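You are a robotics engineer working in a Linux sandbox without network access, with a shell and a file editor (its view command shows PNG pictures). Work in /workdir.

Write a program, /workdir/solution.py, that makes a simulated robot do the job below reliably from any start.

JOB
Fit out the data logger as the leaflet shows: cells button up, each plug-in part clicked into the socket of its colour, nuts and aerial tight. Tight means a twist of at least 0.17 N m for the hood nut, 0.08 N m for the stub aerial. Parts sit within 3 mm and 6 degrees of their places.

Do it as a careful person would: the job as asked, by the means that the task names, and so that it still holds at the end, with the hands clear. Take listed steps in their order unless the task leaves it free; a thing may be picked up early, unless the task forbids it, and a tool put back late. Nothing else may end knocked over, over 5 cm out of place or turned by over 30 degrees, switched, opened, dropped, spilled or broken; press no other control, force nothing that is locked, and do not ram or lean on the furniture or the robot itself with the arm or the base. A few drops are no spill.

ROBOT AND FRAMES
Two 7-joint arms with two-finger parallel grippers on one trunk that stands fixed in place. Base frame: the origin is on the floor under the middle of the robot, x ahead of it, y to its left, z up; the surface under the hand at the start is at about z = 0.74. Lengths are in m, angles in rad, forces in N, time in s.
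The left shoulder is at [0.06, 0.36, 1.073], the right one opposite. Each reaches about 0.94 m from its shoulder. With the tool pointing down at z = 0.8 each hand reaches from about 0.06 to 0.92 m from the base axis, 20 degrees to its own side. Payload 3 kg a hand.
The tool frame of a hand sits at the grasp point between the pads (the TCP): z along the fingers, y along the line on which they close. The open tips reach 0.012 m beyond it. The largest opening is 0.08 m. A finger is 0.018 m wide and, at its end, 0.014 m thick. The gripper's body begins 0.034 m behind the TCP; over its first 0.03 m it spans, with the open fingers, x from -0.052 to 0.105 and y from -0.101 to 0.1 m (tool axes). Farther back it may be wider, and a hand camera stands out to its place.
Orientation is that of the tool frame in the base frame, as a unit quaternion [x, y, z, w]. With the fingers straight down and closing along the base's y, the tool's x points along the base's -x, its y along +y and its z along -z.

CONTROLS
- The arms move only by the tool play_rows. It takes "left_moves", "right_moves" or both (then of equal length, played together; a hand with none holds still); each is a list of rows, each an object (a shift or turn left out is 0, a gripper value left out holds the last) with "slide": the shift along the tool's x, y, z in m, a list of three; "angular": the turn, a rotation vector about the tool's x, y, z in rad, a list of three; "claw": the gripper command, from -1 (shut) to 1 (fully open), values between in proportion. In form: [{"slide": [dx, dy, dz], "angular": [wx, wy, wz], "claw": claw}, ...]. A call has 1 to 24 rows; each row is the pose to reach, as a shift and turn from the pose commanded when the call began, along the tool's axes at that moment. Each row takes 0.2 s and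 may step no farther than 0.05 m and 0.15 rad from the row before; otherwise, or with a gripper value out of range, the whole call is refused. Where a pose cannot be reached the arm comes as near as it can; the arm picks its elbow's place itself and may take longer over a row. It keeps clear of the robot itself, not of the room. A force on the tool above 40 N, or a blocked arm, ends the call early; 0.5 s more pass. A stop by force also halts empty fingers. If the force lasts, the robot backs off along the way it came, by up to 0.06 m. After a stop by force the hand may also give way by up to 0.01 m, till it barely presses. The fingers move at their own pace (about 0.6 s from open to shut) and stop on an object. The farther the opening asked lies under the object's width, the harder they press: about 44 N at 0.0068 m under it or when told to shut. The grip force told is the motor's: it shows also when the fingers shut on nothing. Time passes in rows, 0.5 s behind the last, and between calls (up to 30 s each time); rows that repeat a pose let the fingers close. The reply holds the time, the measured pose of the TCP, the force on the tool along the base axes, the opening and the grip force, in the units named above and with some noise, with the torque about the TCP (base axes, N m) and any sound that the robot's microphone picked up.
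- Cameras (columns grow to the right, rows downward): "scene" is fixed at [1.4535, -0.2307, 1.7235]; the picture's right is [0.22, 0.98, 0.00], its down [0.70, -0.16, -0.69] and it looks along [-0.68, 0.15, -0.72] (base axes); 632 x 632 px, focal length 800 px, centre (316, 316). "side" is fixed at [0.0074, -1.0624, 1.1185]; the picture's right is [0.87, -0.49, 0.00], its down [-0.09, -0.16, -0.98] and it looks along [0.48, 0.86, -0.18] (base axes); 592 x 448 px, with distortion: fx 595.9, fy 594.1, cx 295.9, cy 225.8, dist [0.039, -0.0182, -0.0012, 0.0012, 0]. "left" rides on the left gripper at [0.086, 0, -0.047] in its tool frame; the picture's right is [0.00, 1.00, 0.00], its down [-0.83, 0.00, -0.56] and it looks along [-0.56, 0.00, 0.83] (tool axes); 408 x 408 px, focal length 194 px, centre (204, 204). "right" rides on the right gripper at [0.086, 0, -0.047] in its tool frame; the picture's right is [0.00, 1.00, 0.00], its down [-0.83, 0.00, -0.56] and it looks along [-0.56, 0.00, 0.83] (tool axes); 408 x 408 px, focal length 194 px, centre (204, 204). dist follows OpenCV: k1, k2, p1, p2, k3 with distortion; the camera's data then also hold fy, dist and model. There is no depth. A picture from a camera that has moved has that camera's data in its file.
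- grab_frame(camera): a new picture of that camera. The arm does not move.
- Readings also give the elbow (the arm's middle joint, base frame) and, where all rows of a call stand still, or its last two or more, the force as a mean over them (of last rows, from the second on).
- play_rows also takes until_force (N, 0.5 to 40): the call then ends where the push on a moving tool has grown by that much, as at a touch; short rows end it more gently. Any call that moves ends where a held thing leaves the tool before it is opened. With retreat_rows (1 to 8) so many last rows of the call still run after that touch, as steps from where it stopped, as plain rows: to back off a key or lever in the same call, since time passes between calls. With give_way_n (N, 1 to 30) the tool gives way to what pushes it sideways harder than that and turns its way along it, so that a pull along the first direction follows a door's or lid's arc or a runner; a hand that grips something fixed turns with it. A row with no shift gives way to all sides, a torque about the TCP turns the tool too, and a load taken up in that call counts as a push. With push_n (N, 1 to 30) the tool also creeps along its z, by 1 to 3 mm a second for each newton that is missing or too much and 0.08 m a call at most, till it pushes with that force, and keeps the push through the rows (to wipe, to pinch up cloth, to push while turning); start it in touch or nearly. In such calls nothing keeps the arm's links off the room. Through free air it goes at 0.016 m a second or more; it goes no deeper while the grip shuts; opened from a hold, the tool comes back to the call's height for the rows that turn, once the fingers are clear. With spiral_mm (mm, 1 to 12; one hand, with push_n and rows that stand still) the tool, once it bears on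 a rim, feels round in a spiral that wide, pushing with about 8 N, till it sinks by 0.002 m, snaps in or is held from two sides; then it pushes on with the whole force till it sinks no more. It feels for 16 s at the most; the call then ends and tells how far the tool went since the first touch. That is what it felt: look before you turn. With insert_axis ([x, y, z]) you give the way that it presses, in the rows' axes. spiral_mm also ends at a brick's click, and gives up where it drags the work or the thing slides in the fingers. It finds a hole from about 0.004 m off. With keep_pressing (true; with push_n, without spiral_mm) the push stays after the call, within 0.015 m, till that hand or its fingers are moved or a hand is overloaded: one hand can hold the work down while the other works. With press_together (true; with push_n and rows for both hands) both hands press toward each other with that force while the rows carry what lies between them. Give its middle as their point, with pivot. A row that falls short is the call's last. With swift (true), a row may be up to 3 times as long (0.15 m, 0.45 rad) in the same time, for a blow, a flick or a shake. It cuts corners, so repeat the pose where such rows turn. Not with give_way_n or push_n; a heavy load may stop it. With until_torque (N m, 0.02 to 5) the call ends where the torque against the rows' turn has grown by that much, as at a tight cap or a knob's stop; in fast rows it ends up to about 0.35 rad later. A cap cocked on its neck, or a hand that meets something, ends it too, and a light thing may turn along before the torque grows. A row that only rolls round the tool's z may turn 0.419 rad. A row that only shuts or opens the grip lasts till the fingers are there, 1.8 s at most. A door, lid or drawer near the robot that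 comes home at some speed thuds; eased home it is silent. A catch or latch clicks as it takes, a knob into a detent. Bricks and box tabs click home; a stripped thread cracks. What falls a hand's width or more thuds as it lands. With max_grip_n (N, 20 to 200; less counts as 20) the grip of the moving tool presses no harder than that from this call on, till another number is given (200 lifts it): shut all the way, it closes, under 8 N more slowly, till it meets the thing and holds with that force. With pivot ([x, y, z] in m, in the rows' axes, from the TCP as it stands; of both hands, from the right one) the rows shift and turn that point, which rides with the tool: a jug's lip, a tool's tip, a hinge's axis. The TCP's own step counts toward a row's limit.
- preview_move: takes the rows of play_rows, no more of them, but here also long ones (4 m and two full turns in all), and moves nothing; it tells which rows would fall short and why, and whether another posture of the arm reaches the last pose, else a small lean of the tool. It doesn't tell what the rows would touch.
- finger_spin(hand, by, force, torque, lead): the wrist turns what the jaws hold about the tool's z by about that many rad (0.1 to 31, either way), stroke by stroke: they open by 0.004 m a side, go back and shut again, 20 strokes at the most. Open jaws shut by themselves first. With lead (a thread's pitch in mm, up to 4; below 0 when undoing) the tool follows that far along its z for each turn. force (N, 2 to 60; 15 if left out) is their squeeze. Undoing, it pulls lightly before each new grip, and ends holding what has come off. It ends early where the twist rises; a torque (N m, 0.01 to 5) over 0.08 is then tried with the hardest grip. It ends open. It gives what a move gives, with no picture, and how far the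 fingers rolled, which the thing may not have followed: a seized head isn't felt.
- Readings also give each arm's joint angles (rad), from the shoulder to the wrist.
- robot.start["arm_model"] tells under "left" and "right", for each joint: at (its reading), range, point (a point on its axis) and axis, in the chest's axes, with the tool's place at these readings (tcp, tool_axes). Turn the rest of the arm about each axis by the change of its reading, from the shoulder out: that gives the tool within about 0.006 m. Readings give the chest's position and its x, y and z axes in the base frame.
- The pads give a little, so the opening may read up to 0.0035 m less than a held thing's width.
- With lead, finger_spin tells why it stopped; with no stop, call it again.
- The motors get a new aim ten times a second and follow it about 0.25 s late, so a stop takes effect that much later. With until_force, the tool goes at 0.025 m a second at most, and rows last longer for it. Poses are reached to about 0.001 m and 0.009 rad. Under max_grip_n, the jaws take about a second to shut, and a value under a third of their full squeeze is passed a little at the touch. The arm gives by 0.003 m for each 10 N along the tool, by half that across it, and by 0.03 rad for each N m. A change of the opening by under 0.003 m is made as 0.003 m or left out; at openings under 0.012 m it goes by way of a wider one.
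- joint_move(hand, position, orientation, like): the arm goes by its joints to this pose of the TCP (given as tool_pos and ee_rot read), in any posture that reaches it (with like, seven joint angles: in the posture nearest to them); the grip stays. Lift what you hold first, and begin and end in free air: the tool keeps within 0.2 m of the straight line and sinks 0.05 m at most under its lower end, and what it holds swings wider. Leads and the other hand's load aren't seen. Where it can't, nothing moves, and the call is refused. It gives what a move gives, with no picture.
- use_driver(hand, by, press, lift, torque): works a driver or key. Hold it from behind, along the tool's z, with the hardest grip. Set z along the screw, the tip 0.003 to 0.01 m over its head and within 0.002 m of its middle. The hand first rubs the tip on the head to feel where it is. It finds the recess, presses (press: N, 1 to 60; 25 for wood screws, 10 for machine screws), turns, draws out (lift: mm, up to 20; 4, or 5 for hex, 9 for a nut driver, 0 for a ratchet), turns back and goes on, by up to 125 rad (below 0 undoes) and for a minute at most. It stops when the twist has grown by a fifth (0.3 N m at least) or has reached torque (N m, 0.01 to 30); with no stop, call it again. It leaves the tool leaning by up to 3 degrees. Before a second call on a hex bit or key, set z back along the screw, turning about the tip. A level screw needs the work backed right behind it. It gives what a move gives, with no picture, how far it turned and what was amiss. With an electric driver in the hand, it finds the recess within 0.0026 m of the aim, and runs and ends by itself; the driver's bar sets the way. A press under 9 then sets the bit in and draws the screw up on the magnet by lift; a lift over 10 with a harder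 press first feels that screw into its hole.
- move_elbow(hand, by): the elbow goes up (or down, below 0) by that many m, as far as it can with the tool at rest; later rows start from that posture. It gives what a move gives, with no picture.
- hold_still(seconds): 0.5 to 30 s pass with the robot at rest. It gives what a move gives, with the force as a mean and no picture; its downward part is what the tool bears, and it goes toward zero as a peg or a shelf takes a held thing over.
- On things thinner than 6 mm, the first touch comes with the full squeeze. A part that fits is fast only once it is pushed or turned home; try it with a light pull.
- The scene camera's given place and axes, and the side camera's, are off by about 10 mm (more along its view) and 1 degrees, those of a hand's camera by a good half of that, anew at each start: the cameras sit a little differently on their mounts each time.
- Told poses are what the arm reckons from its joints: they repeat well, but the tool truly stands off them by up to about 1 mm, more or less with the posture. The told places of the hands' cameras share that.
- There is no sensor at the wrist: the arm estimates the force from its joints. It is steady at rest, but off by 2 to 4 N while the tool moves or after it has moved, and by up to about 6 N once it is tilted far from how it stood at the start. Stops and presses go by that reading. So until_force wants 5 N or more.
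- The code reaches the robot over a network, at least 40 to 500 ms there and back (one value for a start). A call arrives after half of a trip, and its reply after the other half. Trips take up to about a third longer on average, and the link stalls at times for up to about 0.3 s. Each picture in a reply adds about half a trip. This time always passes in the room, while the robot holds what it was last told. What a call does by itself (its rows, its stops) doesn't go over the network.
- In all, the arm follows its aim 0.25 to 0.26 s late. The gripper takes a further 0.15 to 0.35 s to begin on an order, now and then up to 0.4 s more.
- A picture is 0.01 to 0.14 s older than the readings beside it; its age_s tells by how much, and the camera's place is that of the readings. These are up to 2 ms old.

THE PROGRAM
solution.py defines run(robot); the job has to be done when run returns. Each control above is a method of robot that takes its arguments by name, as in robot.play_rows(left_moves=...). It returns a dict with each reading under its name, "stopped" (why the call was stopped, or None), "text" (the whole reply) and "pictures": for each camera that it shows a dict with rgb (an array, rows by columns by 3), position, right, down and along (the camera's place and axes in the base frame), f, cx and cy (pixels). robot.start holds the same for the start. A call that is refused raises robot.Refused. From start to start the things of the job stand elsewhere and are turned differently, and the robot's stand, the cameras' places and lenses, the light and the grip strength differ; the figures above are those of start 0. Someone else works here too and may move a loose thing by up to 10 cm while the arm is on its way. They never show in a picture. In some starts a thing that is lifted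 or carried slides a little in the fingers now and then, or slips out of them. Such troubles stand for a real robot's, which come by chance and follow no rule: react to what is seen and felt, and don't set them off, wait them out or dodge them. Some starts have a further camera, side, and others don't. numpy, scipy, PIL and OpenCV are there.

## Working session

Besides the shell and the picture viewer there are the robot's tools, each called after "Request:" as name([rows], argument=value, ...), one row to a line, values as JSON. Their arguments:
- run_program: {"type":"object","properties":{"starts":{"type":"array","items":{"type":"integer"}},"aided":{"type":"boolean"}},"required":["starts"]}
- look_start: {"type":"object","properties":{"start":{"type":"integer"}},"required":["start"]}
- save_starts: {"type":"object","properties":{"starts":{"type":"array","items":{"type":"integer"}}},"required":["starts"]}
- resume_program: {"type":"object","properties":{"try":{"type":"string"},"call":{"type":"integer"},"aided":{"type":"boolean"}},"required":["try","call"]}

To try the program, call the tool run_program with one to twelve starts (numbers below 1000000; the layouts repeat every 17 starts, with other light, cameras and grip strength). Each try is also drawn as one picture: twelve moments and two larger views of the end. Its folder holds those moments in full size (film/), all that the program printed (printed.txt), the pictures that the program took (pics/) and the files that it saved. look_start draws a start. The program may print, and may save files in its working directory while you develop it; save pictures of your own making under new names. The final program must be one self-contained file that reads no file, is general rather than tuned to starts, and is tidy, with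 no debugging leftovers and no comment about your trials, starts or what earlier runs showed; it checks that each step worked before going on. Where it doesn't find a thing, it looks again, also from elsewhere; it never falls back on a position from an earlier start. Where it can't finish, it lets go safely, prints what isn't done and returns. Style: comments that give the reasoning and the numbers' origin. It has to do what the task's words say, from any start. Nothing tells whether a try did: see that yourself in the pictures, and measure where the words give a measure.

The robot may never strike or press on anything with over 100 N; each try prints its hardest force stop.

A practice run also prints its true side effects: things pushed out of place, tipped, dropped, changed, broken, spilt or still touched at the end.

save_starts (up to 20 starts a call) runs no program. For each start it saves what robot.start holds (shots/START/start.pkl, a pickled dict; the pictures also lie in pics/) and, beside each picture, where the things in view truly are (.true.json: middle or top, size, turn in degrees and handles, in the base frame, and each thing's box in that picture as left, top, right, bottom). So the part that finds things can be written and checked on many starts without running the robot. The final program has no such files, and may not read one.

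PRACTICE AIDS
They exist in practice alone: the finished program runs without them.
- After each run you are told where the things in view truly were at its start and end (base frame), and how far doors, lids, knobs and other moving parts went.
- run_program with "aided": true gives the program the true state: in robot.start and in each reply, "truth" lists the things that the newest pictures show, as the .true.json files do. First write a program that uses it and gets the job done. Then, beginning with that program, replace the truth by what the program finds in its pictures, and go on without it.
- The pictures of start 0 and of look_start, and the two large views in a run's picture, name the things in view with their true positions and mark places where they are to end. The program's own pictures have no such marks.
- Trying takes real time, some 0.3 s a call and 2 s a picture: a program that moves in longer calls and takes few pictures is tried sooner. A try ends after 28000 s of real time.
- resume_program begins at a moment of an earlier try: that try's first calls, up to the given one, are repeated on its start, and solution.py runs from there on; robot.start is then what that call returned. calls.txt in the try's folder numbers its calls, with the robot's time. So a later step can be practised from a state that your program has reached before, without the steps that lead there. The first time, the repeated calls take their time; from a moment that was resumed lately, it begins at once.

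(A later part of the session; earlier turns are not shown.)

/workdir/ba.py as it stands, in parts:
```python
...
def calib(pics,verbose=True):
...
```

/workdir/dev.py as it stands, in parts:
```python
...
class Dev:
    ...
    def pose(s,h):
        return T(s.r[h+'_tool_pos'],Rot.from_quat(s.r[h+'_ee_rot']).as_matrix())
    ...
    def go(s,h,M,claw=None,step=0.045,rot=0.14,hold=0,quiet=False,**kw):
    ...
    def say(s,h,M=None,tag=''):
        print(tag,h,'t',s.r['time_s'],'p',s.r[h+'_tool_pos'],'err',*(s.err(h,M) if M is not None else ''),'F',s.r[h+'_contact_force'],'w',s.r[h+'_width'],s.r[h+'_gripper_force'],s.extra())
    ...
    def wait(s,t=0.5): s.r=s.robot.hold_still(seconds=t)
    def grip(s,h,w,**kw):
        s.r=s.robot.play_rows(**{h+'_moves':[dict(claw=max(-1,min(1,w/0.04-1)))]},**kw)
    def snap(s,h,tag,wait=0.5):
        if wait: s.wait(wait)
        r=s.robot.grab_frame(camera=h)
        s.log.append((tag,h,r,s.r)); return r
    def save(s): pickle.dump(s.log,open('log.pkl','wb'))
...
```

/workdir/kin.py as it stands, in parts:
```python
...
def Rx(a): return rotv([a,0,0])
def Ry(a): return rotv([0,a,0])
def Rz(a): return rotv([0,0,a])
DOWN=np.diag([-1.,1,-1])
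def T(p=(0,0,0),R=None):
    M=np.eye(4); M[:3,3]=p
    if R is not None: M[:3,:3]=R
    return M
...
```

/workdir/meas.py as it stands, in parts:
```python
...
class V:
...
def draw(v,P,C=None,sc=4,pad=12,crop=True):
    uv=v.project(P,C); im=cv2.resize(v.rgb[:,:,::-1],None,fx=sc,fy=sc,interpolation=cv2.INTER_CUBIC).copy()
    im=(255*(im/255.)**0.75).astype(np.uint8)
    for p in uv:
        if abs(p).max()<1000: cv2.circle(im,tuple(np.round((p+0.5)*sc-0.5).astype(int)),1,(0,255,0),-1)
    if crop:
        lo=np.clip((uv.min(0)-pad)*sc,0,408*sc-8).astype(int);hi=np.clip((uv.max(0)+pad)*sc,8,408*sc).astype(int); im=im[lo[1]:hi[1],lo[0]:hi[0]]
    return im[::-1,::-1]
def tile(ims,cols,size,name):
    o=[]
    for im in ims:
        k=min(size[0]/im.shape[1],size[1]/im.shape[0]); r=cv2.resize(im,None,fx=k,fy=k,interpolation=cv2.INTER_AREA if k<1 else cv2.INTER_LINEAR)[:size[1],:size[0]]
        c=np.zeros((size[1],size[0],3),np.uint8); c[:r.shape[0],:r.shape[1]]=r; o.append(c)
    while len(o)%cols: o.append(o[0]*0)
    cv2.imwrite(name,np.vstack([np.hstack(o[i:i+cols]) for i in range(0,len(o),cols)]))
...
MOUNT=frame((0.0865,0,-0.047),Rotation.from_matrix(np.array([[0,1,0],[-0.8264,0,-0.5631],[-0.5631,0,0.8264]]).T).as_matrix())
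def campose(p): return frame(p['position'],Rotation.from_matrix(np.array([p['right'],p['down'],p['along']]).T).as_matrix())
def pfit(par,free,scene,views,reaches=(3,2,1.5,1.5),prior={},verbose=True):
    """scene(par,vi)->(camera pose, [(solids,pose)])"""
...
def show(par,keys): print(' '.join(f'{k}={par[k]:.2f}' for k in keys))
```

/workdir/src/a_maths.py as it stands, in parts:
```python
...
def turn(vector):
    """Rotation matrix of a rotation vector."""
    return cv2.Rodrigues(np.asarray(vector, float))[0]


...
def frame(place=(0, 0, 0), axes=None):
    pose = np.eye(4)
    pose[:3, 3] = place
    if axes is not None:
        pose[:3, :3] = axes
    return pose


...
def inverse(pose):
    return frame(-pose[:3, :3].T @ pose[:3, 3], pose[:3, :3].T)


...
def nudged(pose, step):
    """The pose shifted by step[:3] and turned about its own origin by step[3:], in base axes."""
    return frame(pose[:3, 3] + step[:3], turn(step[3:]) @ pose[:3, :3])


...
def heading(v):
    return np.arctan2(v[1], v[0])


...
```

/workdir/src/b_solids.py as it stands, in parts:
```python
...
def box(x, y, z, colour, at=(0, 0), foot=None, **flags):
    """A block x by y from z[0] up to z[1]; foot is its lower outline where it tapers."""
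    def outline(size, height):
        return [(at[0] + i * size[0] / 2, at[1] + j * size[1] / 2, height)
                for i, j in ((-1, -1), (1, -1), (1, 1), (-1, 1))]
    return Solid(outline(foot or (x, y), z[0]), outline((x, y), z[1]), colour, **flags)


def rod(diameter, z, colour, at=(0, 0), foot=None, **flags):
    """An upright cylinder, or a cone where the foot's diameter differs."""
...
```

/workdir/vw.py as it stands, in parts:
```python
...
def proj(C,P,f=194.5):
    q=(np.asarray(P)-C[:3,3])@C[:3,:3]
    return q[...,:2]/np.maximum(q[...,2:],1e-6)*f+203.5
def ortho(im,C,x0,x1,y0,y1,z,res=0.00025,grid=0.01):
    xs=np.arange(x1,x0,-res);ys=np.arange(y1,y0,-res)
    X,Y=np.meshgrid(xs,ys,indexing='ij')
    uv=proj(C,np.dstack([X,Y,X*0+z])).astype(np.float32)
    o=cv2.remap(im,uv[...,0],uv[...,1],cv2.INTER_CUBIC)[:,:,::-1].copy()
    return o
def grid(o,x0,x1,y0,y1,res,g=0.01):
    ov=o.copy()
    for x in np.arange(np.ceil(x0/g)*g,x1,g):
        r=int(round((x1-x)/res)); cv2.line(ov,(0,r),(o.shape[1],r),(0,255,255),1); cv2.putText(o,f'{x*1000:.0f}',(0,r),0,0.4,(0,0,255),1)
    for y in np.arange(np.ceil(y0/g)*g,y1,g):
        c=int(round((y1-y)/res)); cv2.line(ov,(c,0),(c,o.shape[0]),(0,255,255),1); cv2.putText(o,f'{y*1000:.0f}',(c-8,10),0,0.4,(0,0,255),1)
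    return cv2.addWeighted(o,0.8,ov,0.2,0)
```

View /workdir/v/a.png

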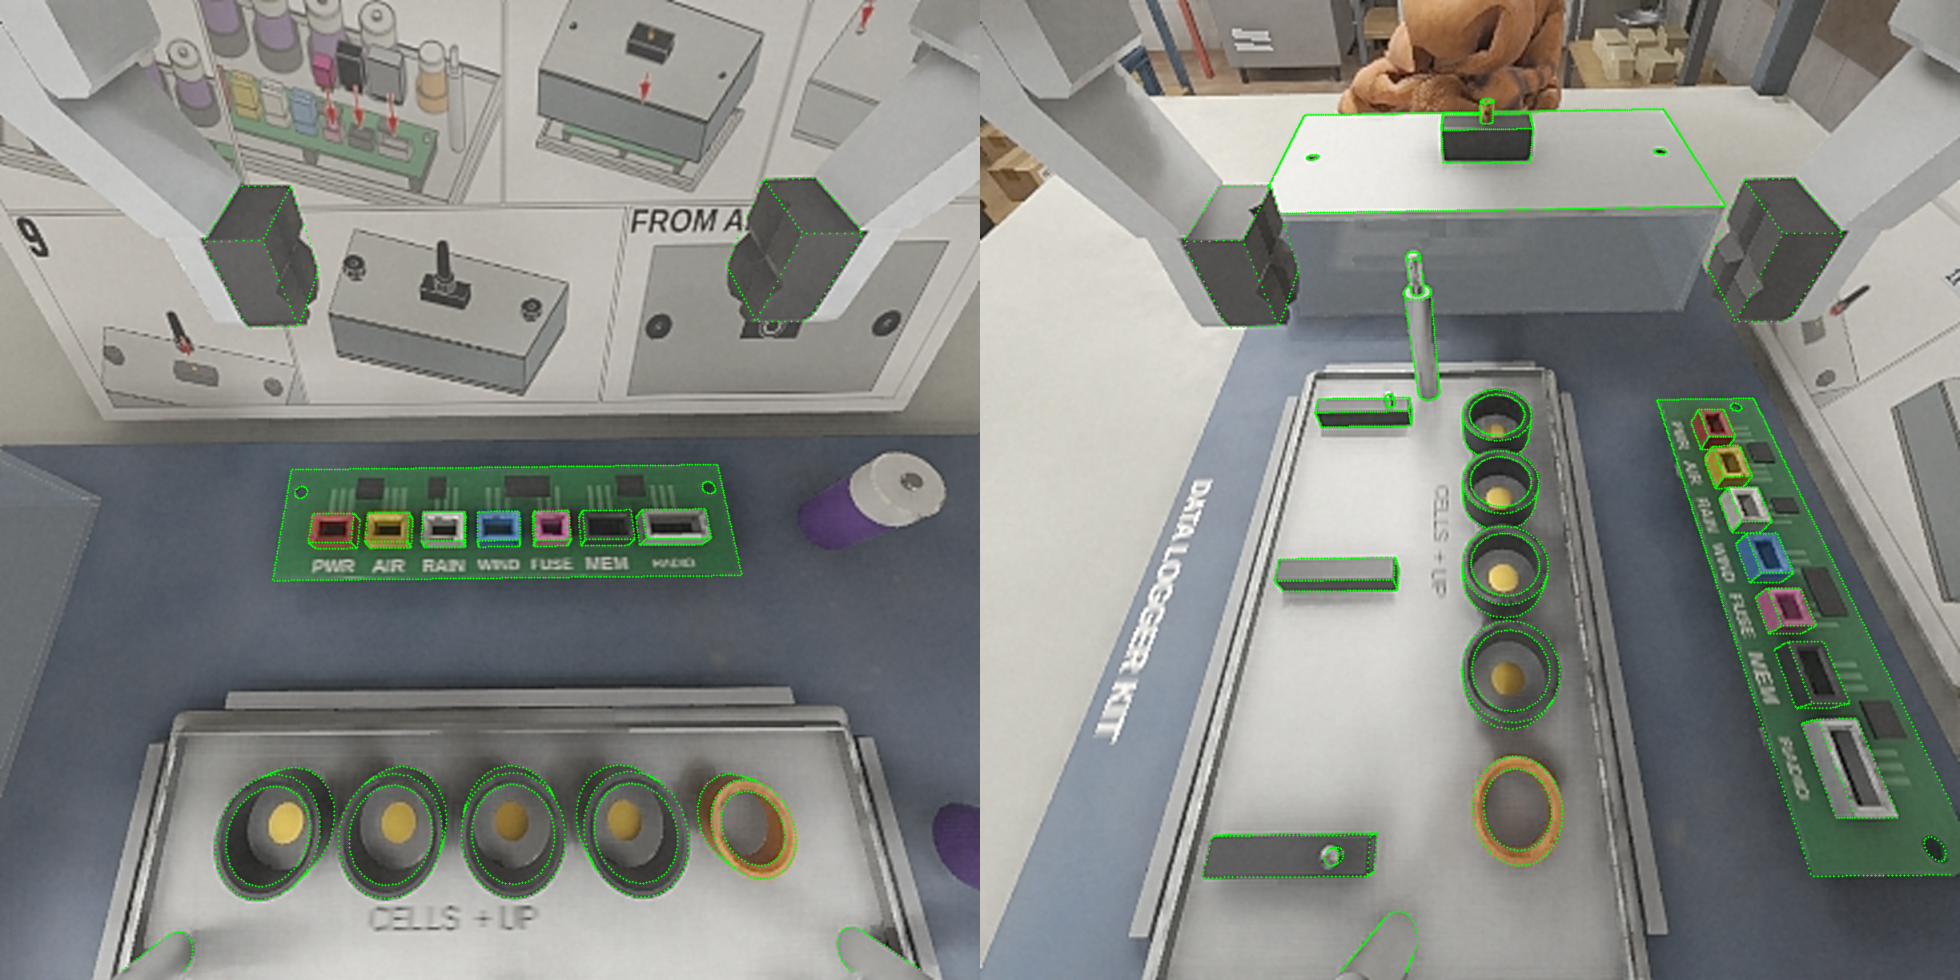

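```bash
cd /workdir
cat > m3.py <<'E'
from meas import *
import sys,os
log=pickle.load(open('runs/004_start0/log.pkl','rb'))
L=[(t,r['pictures'][h],s) for t,h,r,s in log if t[0]=='R' and t[1]!='w']
views=[V(p['rgb'],None) for t,p,s in L]
D=dict(pw=16,pt=12,pb=-4.5,pu=12.5,pl=-12.5,pg=12,ph=7, fw=13,fb=-3,fu=11,fl=-11,fg=9,fh=7, mw=19,mb=-8,mu=16,ml=-16,mg=15,mh=7, rw=25,rb=-10,ru=18,rl=-18,rg=21,rh=7,
 nd=23,nb=8,nu=20,ne=12,nh=6, ad=20,ab=14,ac=18,ae=13,af=11,au=70, cd=26,cb=37,cu=49, dd=20,db=27,du=36, hz=9,hw=12.5,hl=17.4)
POS=dict(red=(504,-233,756,-149,1),yel=(563,-91,756,73,1),blu=(518,-137,756,14,1),fus=(422,-151,746,101,1),mem=(589,-264,756,-16,1),rad=(642,-252,756,122,1))
axis=dict(red=(-.5,.86),yel=(.96,-.3),blu=(.24,-.97),fus=(.98,.2),mem=(-.3,-.96),rad=(.85,.53))
par=dict(D,e0=3.8,e1=6.9,e2=1.1,e3=4.2,e4=6.3,e5=-7.7)
for k,v in POS.items(): par.update({k+'x':v[0],k+'y':v[1],k+'z':v[2],k+'a':heading(axis[k])*100})
UP=dict(n1=(628,-123),n2=(660,-165),aer=(706,-196),c1=(636,-75),c2=(758,-58),des=(718,-266))
for k,v in UP.items(): par.update({k+'x':v[0],k+'y':v[1]})
HO=[(535,-115),(535,-157),(535,-199),(590,-115),(590,-157),(590,-199),(650,-165)]
from vw import ortho,grid
cal=pickle.load(open('cal0.pkl','rb'))
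a=(0.45,0.83,-0.31,-0.02)
cv2.imwrite('v/b.png',np.hstack([grid(ortho(*cal[k],*a,z,0.0004),*a,0.0004) for k,z in(('R1',0.759),('R2',0.75))]))
prior={k+'z':(v[2],0.05) for k,v in POS.items()}
for i in range(len(L)):
    for j in range(6): par[f'v{i}_{j}']=0; prior[f'v{i}_{j}']=(0,0.15 if j<3 else 0.5)
@lru_cache(50)
def plug(w,t,b,u,l,g,h): return [box(w,t,(b,u),'x'),box(g,h,(l+2,b),'d'),box(g,h,(l,l+2),'d',foot=(g-2,h-2))]
@lru_cache(50)
def stack(*a): return [rod(d,(z0,z1),'x',foot=f) for f,d,z0,z1 in a]
def scene(q,vi):
    t,p,s=L[vi]; C=campose(p); Tl=C@inverse(MOUNT); Tl[:3,3]=s['right_tool_pos']
    Tl=nudged(Tl,np.array([q[f'v{vi}_{j}'] for j in range(6)])/1000)
    C=Tl@MOUNT@nudged(np.eye(4),np.array([q[f'e{j}'] for j in range(6)])/1000)
    B=[]
    for k,c in zip(POS,'pppfmr'):
        B.append((plug(q[c+'w'],q['pt'],*[q[c+j] for j in 'bulgh']),frame(np.array([q[k+j] for j in 'xyz'])/1000,turn(Z*q[k+'a']/100)@np.array([[0,0,1],[1,0,0],[0,1,0.]]))))
    U=lambda k: frame((q[k+'x']/1000,q[k+'y']/1000,0.75))
    for k in('n1','n2'): B.append((stack((q['ne'],q['ne'],0,q['nb']),(q['nd'],q['nd'],q['nb'],q['nu'])),U(k)))
    for k in('c1','c2'): B.append((stack((q['cd'],q['cd'],0,q['cb']),(q['cd'],q['cd'],q['cb'],q['cu'])),U(k)))
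    B.append((stack((q['dd'],q['dd'],0,q['db']),(q['dd'],q['dd'],q['db'],q['du'])),U('des')))
    B.append((stack((q['ad'],q['ad'],0,q['ab']),(q['ad'],q['ae'],q['ab'],q['ac']),(q['ae'],q['af'],q['ac'],q['au'])),U('aer')))
    return C,B
if os.path.exists('m3.pkl'): par.update(pickle.load(open('m3.pkl','rb')))
par,PP=pfit(par,list(par),scene,views,prior=prior,reaches=(5,3,2,1.5))
show(par,[k for k in par if k[0]!='v'])
pickle.dump(par,open('m3.pkl','wb'))
tile([draw(views[i],PP[i][1],PP[i][0],crop=False,sc=3) for i in(3,12)],2,(980,980),'v/a.png')
E
rm -f m3.pkl; python3 m3.py
```

```text
reach 5 n 26015 med 0.293
reach 3 n 25280 med 0.212
reach 2 n 25348 med 0.177
reach 1.5 n 25221 med 0.153
pw=15.70 pt=10.87 pb=-4.07 pu=12.68 pl=-12.57 pg=11.07 ph=5.48 fw=12.36 fb=-2.55 fu=11.13 fl=-11.29 fg=8.05 fh=5.94 mw=18.66 mb=-6.96 mu=16.46 ml=-17.35 mg=13.94 mh=3.79 rw=24.71 rb=-9.98 ru=17.82 rl=-18.37 rg=19.94 rh=5.74 nd=25.26 nb=9.08 nu=19.59 ne=14.66 nh=6.00 ad=23.06 ab=13.47 ac=16.38 ae=15.90 af=11.30 au=69.71 cd=25.97 cb=35.20 cu=46.64 dd=19.60 db=27.42 du=34.77 hz=9.00 hw=12.50 hl=17.40 e0=3.96 e1=7.70 e2=2.10 e3=6.17 e4=5.82 e5=-8.99 redx=503.81 redy=-233.42 redz=756.04 reda=211.66 yelx=563.53 yely=-91.02 yelz=755.95 yela=-30.35 blux=518.29 bluy=-137.36 bluz=755.97 blua=-132.58 fusx=422.48 fusy=-151.67 fusz=746.00 fusa=19.79 memx=589.44 memy=-264.15 memz=755.97 mema=-184.81 radx=642.07 rady=-252.81 radz=755.95 rada=55.61 n1x=628.40 n1y=-123.38 n2x=660.37 n2y=-165.50 aerx=705.37 aery=-190.59 c1x=636.57 c1y=-75.23 c2x=758.47 c2y=-58.37 desx=718.34 desy=-266.56
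```

View /workdir/v/a.png

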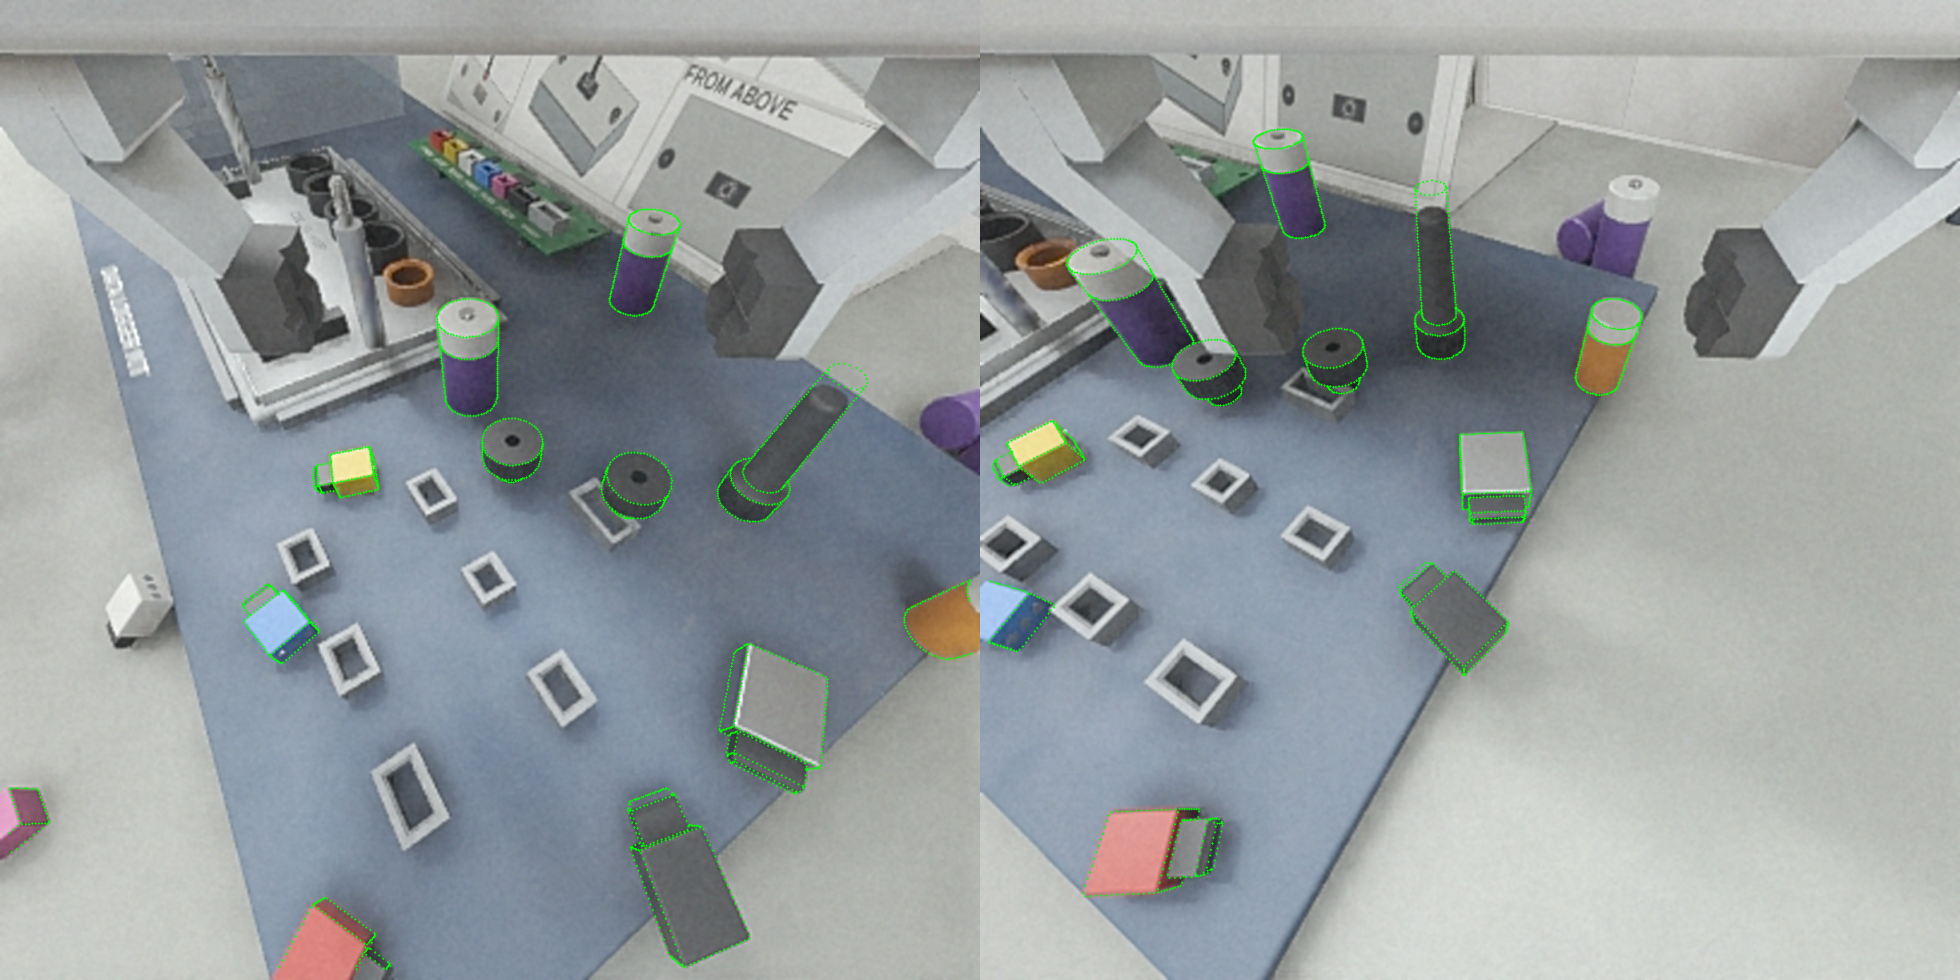

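View /workdir/v/b.png

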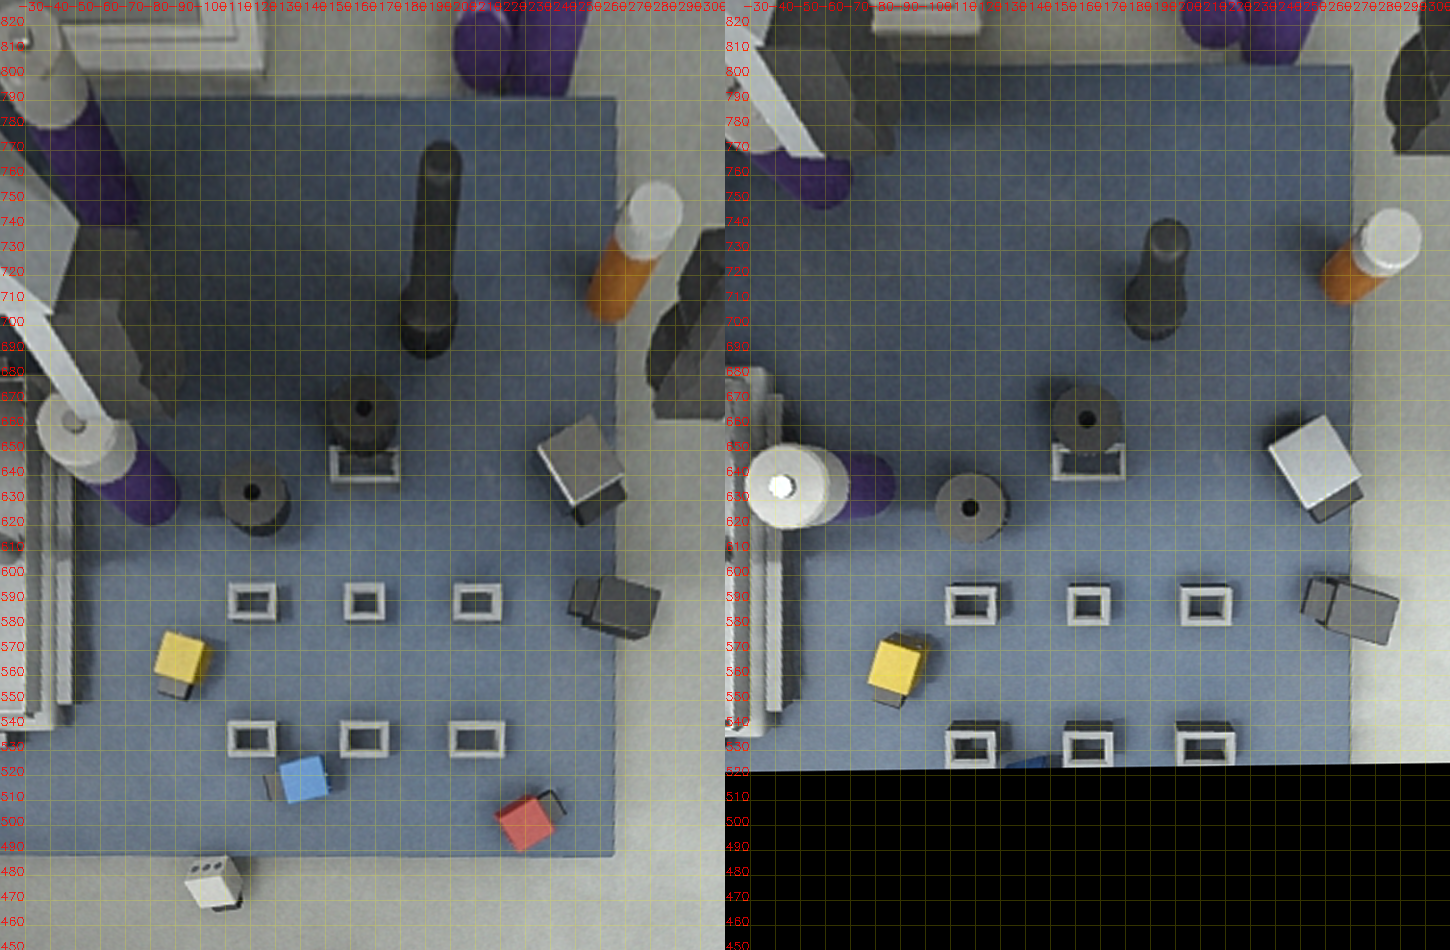

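```bash
cd /workdir; cat > m4.py <<'E'
from vw import *
from ba import *
cal=pickle.load(open('cal0.pkl','rb'))
log=pickle.load(open('runs/004_start0/log.pkl','rb'))
# leaflet plane from SIFT points
x,Cs,P=calib([r['pictures'][h] for t,h,r,s in log if t in('L0','L2','L3','L8','L13','L16')],False)
Q=P[(P[:,0]>0.8)&(P[:,0]<1.05)&(P[:,2]>0.77)&(abs(P[:,1]-0.09)<0.2)]
for th in(0.02,0.005,0.002):
    A=np.c_[np.ones(len(Q)),Q[:,1]-0.09,Q[:,2]-0.75]; c=np.linalg.lstsq(A,Q[:,0],rcond=None)[0]; Q=Q[abs(A@c-Q[:,0])<th]
print(c,len(Q))
im,C=cal['L13']
zs=np.arange(1.1,0.72,-0.001);ys=np.arange(0.4,-0.2,-0.001);Zz,Yy=np.meshgrid(zs,ys,indexing='ij')
o=[]
for k in('L13',):
  im,C=cal[k]
  uv=proj(C,np.dstack([c[0]+c[1]*(Yy-.09)+c[2]*(Zz-.75),Yy,Zz])).astype(np.float32)
  o.append(grid(cv2.remap(im,uv[...,0],uv[...,1],cv2.INTER_CUBIC)[:,:,::-1].copy(),0.72,1.1,-0.2,0.4,0.001,0.04))
s=pickle.load(open('shots/0/start.pkl','rb'))['pictures']
C=campose(s['left'])@cal['left']
uv=proj(C,np.dstack([c[0]+c[1]*(Yy-.09)+c[2]*(Zz-.75),Yy,Zz])).astype(np.float32)
o.append(grid(cv2.remap(s['left']['rgb'],uv[...,0],uv[...,1],cv2.INTER_CUBIC)[:,:,::-1].copy(),0.72,1.1,-0.2,0.4,0.001,0.04))
# scene camera ortho at table level for several layouts
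def so(i):
    p=pickle.load(open(f'shots/{i}/start.pkl','rb'))['pictures']['scene']; C=campose(p)
    xs=np.arange(1.25,0.15,-0.0025);ys=np.arange(0.85,-0.65,-0.0025);Xx,Yy=np.meshgrid(xs,ys,indexing='ij')
    q=(np.dstack([Xx,Yy,Xx*0+.74])-C[:3,3])@C[:3,:3]; uv=(q[...,:2]/q[...,2:]*p['f']+315.5).astype(np.float32)
    return grid(cv2.remap(p['rgb'],uv[...,0],uv[...,1],cv2.INTER_LINEAR)[:,:,::-1].copy(),0.15,1.25,-0.65,0.85,0.0025,0.1)
o.append(o[0]*0)
cv2.imwrite('v/a.png',np.vstack([np.hstack([a[:,:600] for a in o]),np.hstack([so(i)[:,:600] for i in(0,4,9)]),np.hstack([so(i)[:,:600] for i in(13,14,7)])]))
E
python3 m4.py
```

```text
[ 0.82299782 -0.00115569  0.57701631] 599
```

View /workdir/v/a.png

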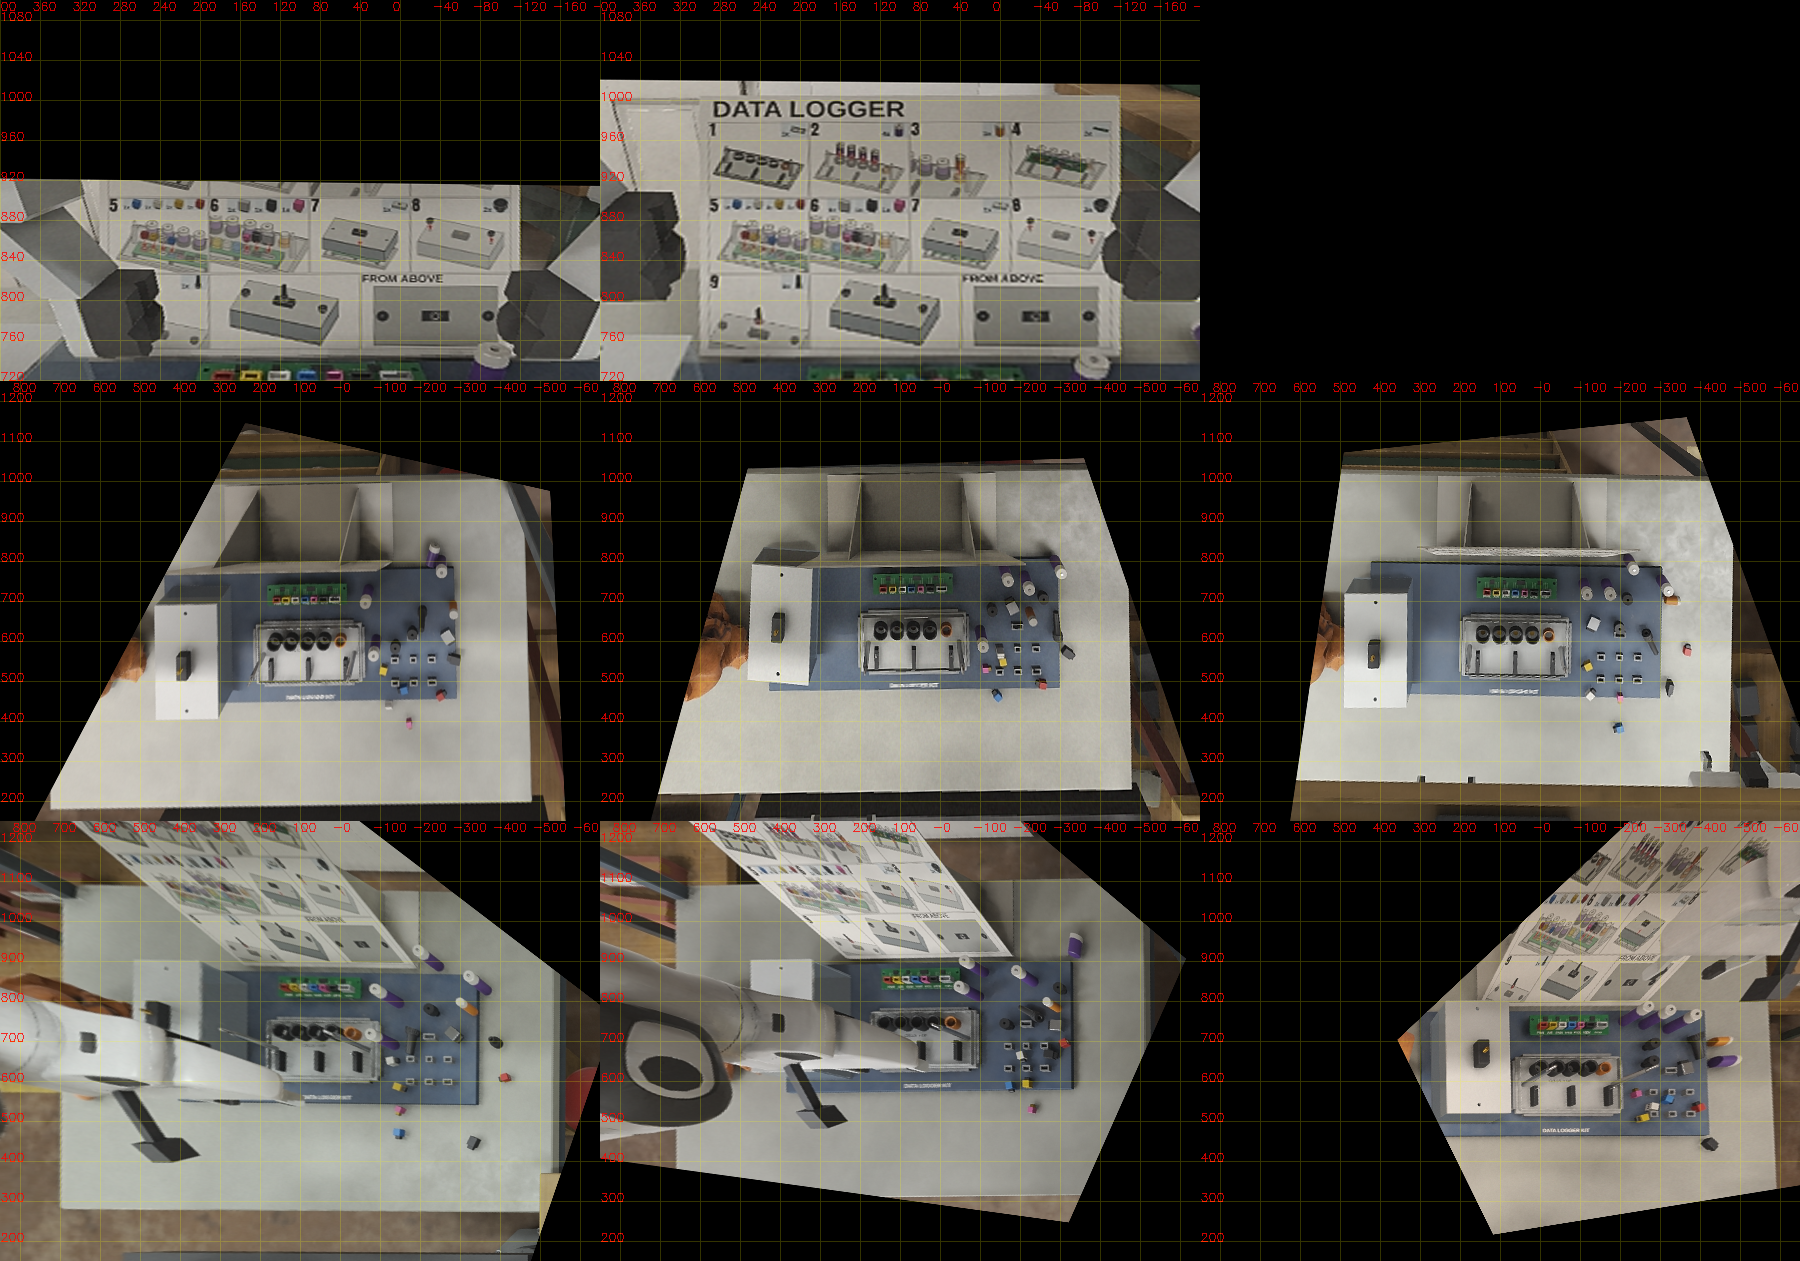

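```bash
cd /workdir
cat > solution.py <<'E'
import sys; sys.path.insert(0,'/workdir')
from dev import *
def run(robot):
    d=Dev(robot)
    def P(x,y,z,yaw=0,pitch=0,roll=0): return T([x,y,z],Rx(roll)@Rz(yaw)@Ry(pitch)@DOWN)
    H=np.pi/2
    def still(h,**kw):
        d.r=robot.play_rows(**{h+'_moves':[{}]*kw.pop('n',3)},**kw); d.cmd[h]=d.pose(h); d.say(h,None,'still '+str(d.r['stopped']))
    def tru(name,h):
        r=d.snap(h,name,0)
        print([(t['centre'],t['yaw'],t['tilt']) for t in r['truth'] if name in t['name']])
    def g(h,M,**k): d.go(h,M,quiet=True,**k)
    # board
    g('left',P(0.72,0.093,0.90,-H),claw=-0.3); g('left',P(0.751,0.093,0.83,-H)); d.go('left',P(0.751,0.093,0.777,-H),step=0.01)
    d.grip('left',0,max_grip_n=40); d.say('left',None,'grip')
    g('left',P(0.751,0.093,0.86,-H),step=0.02); tru('board','left')
    g('left',P(0.572,0.093,0.86,-H)); g('left',P(0.572,0.093,0.80,-H),step=0.02); tru('board','left')
    d.go('left',P(0.572,0.093,0.778,-H),step=0.002,until_force=6); tru('board','left')
    d.grip('left',0.025); g('left',P(0.572,0.093,0.9,-H),step=0.02); tru('board','left')
    g('left',P(0.45,0.25,0.95))
    # cell
    g('right',P(0.636,-0.075,0.9,H),claw=0.1); d.go('right',P(0.636,-0.075,0.797,H),step=0.015)
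    d.grip('right',0,max_grip_n=40); d.say('right',None,'grip')
    g('right',P(0.636,-0.075,0.90,H),step=0.02); tru('cell','right')
    g('right',P(0.646,0.0515,0.90,H)); d.go('right',P(0.646,0.0515,0.825,H),step=0.02)
    still('right',push_n=15,spiral_mm=4); tru('cell','right')
    d.grip('right',0.04); g('right',P(0.646,0.05,0.9,H),step=0.02); tru('cell','right')
    # red plug
    a=np.array([np.cos(2.1166),np.sin(2.1166),0]); c=np.array([0.504,-0.233,0.756])
    p=c-a*(0.004+0.0095); yaw=2.1166
    g('right',P(p[0],p[1],0.9,yaw),claw=-0.4); d.go('right',P(p[0],p[1],0.78,yaw),step=0.03); d.go('right',P(p[0],p[1],0.7635,yaw),step=0.005)
    d.snap('right','pre'); d.grip('right',0,max_grip_n=30); d.say('right',None,'grip'); d.snap('right','post')
    g('right',P(p[0],p[1],0.88,yaw),step=0.02); tru('plug','right')
    ML=P(0.42,0.0,0.86,0,0,-np.pi/4); MR=P(0.42,0,0.86,H,0,np.pi/4)
    MR[:3,3]=ML[:3,3]+0.0245*ML[:3,2]-0.0075*MR[:3,2]
    g('left',ML@T([0,0,-0.06]),claw=-0.4); d.go('right',MR); tru('plug','left')
    d.go('left',ML,step=0.01); d.snap('left','h1'); d.snap('right','h1r',0)
    d.grip('left',0,max_grip_n=60); d.say('left',None,'grip'); d.say('right')
    d.grip('right',0.025); g('right',MR@T([0.02,0,-0.02]),step=0.01); d.snap('left','h2'); d.snap('right','h2r',0); tru('plug','left')
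    g('right',P(0.42,-0.25,0.95,H))
    g('left',P(0.5,0.1,0.9,-H)); g('left',P(0.572,0.162,0.88,-H)); d.go('left',P(0.572,0.162,0.810,-H),step=0.02); d.wait(); tru('plug','left')
    still('left',push_n=25,spiral_mm=3); tru('plug','left')
    d.grip('left',0.025); g('left',P(0.572,0.162,0.88,-H),step=0.02); tru('plug','left')
    d.save()
E
```

```text
(no output)
```

Request:
run_program(starts=[0], aided=true)

```text
start 0: the program ran to its end; ended at 92 s after 62 calls; force stops 0; side effects: none; picture: runs/005_start0/film.png
truly, at the start (base frame, m): lithium cell middle [0.758, -0.058, 0.775], turned -147.0 degrees; lithium cell middle [0.636, -0.075, 0.775], turned 53.0 degrees; lithium cell middle [0.842, -0.219, 0.753], turned -106.0 degrees; lithium cell middle [0.82, -0.239, 0.765], turned 60.0 degrees; desiccant canister middle [0.718, -0.266, 0.768], turned 144.0 degrees; circuit board middle [0.757, 0.09, 0.768], turned -90.0 degrees; logger hood middle [0.645, 0.355, 0.797], turned 0.0 degrees; terminal plug middle [0.504, -0.233, 0.756], turned -149.0 degrees; terminal plug middle [0.563, -0.091, 0.756], turned 73.0 degrees; terminal plug middle [0.472, -0.103, 0.749], turned 100.0 degrees; terminal plug middle [0.518, -0.137, 0.756], turned 14.0 degrees; blade fuse middle [0.422, -0.151, 0.746], turned 101.0 degrees; memory module middle [0.589, -0.264, 0.756], turned -16.0 degrees; radio module middle [0.642, -0.252, 0.756], turned 122.0 degrees; hood nut middle [0.628, -0.123, 0.76], turned -1.0 degrees; hood nut middle [0.66, -0.165, 0.76], turned 41.0 degrees
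truly, at the end (base frame, m): lithium cell middle [0.758, -0.058, 0.775], turned -147.0 degrees; lithium cell middle [0.646, 0.051, 0.784], turned 53.0 degrees; lithium cell middle [0.842, -0.219, 0.753], turned -106.0 degrees; lithium cell middle [0.82, -0.239, 0.765], turned 60.0 degrees; desiccant canister middle [0.718, -0.266, 0.768], turned 144.0 degrees; circuit board middle [0.577, 0.09, 0.776], turned -90.0 degrees; logger hood middle [0.645, 0.355, 0.797], turned 0.0 degrees; terminal plug middle [0.57, 0.161, 0.786], turned 90.0 degrees; terminal plug middle [0.563, -0.091, 0.756], turned 73.0 degrees; terminal plug middle [0.472, -0.103, 0.749], turned 100.0 degrees; terminal plug middle [0.518, -0.137, 0.756], turned 14.0 degrees; blade fuse middle [0.422, -0.151, 0.746], turned 101.0 degrees; memory module middle [0.589, -0.264, 0.756], turned -16.0 degrees; radio module middle [0.642, -0.252, 0.756], turned 122.0 degrees; hood nut middle [0.628, -0.123, 0.76], turned -1.0 degrees; hood nut middle [0.66, -0.165, 0.76], turned 41.0 degrees
3 (right hand): it sank and bears again, or is held from two sides; the commanded pose is now the measured one']
[([0.758, -0.058, 0.775], -147.0, 0), ([0.646, 0.051, 0.784], 53.0, 0), ([0.842, -0.219, 0.753], -106.0, 90), ([0.82, -0.239, 0.765], 60.0, 0)]
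[([0.758, -0.058, 0.775], -147.0, 0), ([0.646, 0.051, 0.784], 53.0, 0), ([0.842, -0.219, 0.753], -106.0, 90), ([0.82, -0.239, 0.765], 60.0, 0)]
 right t 47.3 p [0.5116, -0.2442, 0.7799] err [ 0.6  0.3 -0.1] [ 2. -1. -2.] F [-1.3, 0.7, 0.3] w 0.0237 0.1 []
 right t 48.8 p [0.5118, -0.2443, 0.7636] err [0.8 0.2 0.1] [ 2. -1. -2.] F [-0.1, 0.7, 1.2] w 0.0237 0.1 []
grip right t 51.8 p [0.5115, -0.2443, 0.7637] err F [-0.1, 0.7, 1.3] w 0.0101 27.4 []
[([0.504, -0.232, 0.872], -151.0, 90), ([0.563, -0.091, 0.756], 73.0, 90), ([0.472, -0.103, 0.749], 100.0, 59), ([0.518, -0.137, 0.756], 14.0, 90)]
 right t 59.7 p [0.4199, -0.0212, 0.8481] err [-0.1  1.4  0.1] [-2. -3.  0.] F [2.3, -3.6, -1.9] w 0.0101 27.9 []
[([0.42, -0.007, 0.853], 179.0, 45), ([0.563, -0.091, 0.756], 73.0, 90), ([0.472, -0.103, 0.749], 100.0, 59), ([0.518, -0.137, 0.756], 14.0, 90)]
 left t 61.9 p [0.4199, -0.0008, 0.8605] err [-0.1 -0.8  0.5] [1. 4. 0.] F [-1.0, -1.8, 0.6] w 0.0251 0.1 []
grip left t 64.9 p [0.4199, -0.0001, 0.86] err F [-0.7, -0.7, 1.3] w 0.0113 44.3 []
 right t 64.9 p [0.4203, -0.0229, 0.8485] err F [2.3, -3.9, -0.8] w 0.0099 27.3 []
[([0.42, -0.008, 0.853], 179.0, 44), ([0.563, -0.091, 0.756], 73.0, 90), ([0.472, -0.103, 0.749], 100.0, 59), ([0.518, -0.137, 0.756], 14.0, 90)]
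 left t 77.5 p [0.5719, 0.1611, 0.8102] err [-0.1 -0.9  0.2] [-0.  6.  6.] F [-0.1, 0.1, -0.9] w 0.0113 44.0 []
[([0.571, 0.16, 0.8], 90.0, 1), ([0.563, -0.091, 0.756], 73.0, 90), ([0.472, -0.103, 0.749], 100.0, 59), ([0.518, -0.137, 0.756], 14.0, 90)]
still stopped in row 3 (left hand): it sank and bears again, or is held from two sides; the commanded pose is now the measured one left t 88.2 p [0.5704, 0.1625, 0.7959] err F [1.3, -1.1, -1.3] w 0.0113 43.6 ['the left tool went since the first touch: [-0.0016, 0.001, -0.0062]', 'heard: snap', 'stopped in row 3 (left hand): it sank and bears again, or is held from two sides; the commanded pose is now the measured one']
[([0.57, 0.161, 0.786], 90.0, 1), ([0.563, -0.091, 0.756], 73.0, 90), ([0.472, -0.103, 0.749], 100.0, 59), ([0.518, -0.137, 0.756], 14.0, 90)]
[([0.57, 0.161, 0.786], 90.0, 1), ([0.563, -0.091, 0.756], 73.0, 90), ([0.472, -0.103, 0.749], 100.0, 59), ([0.518, -0.137, 0.756], 14.0, 90)]
```

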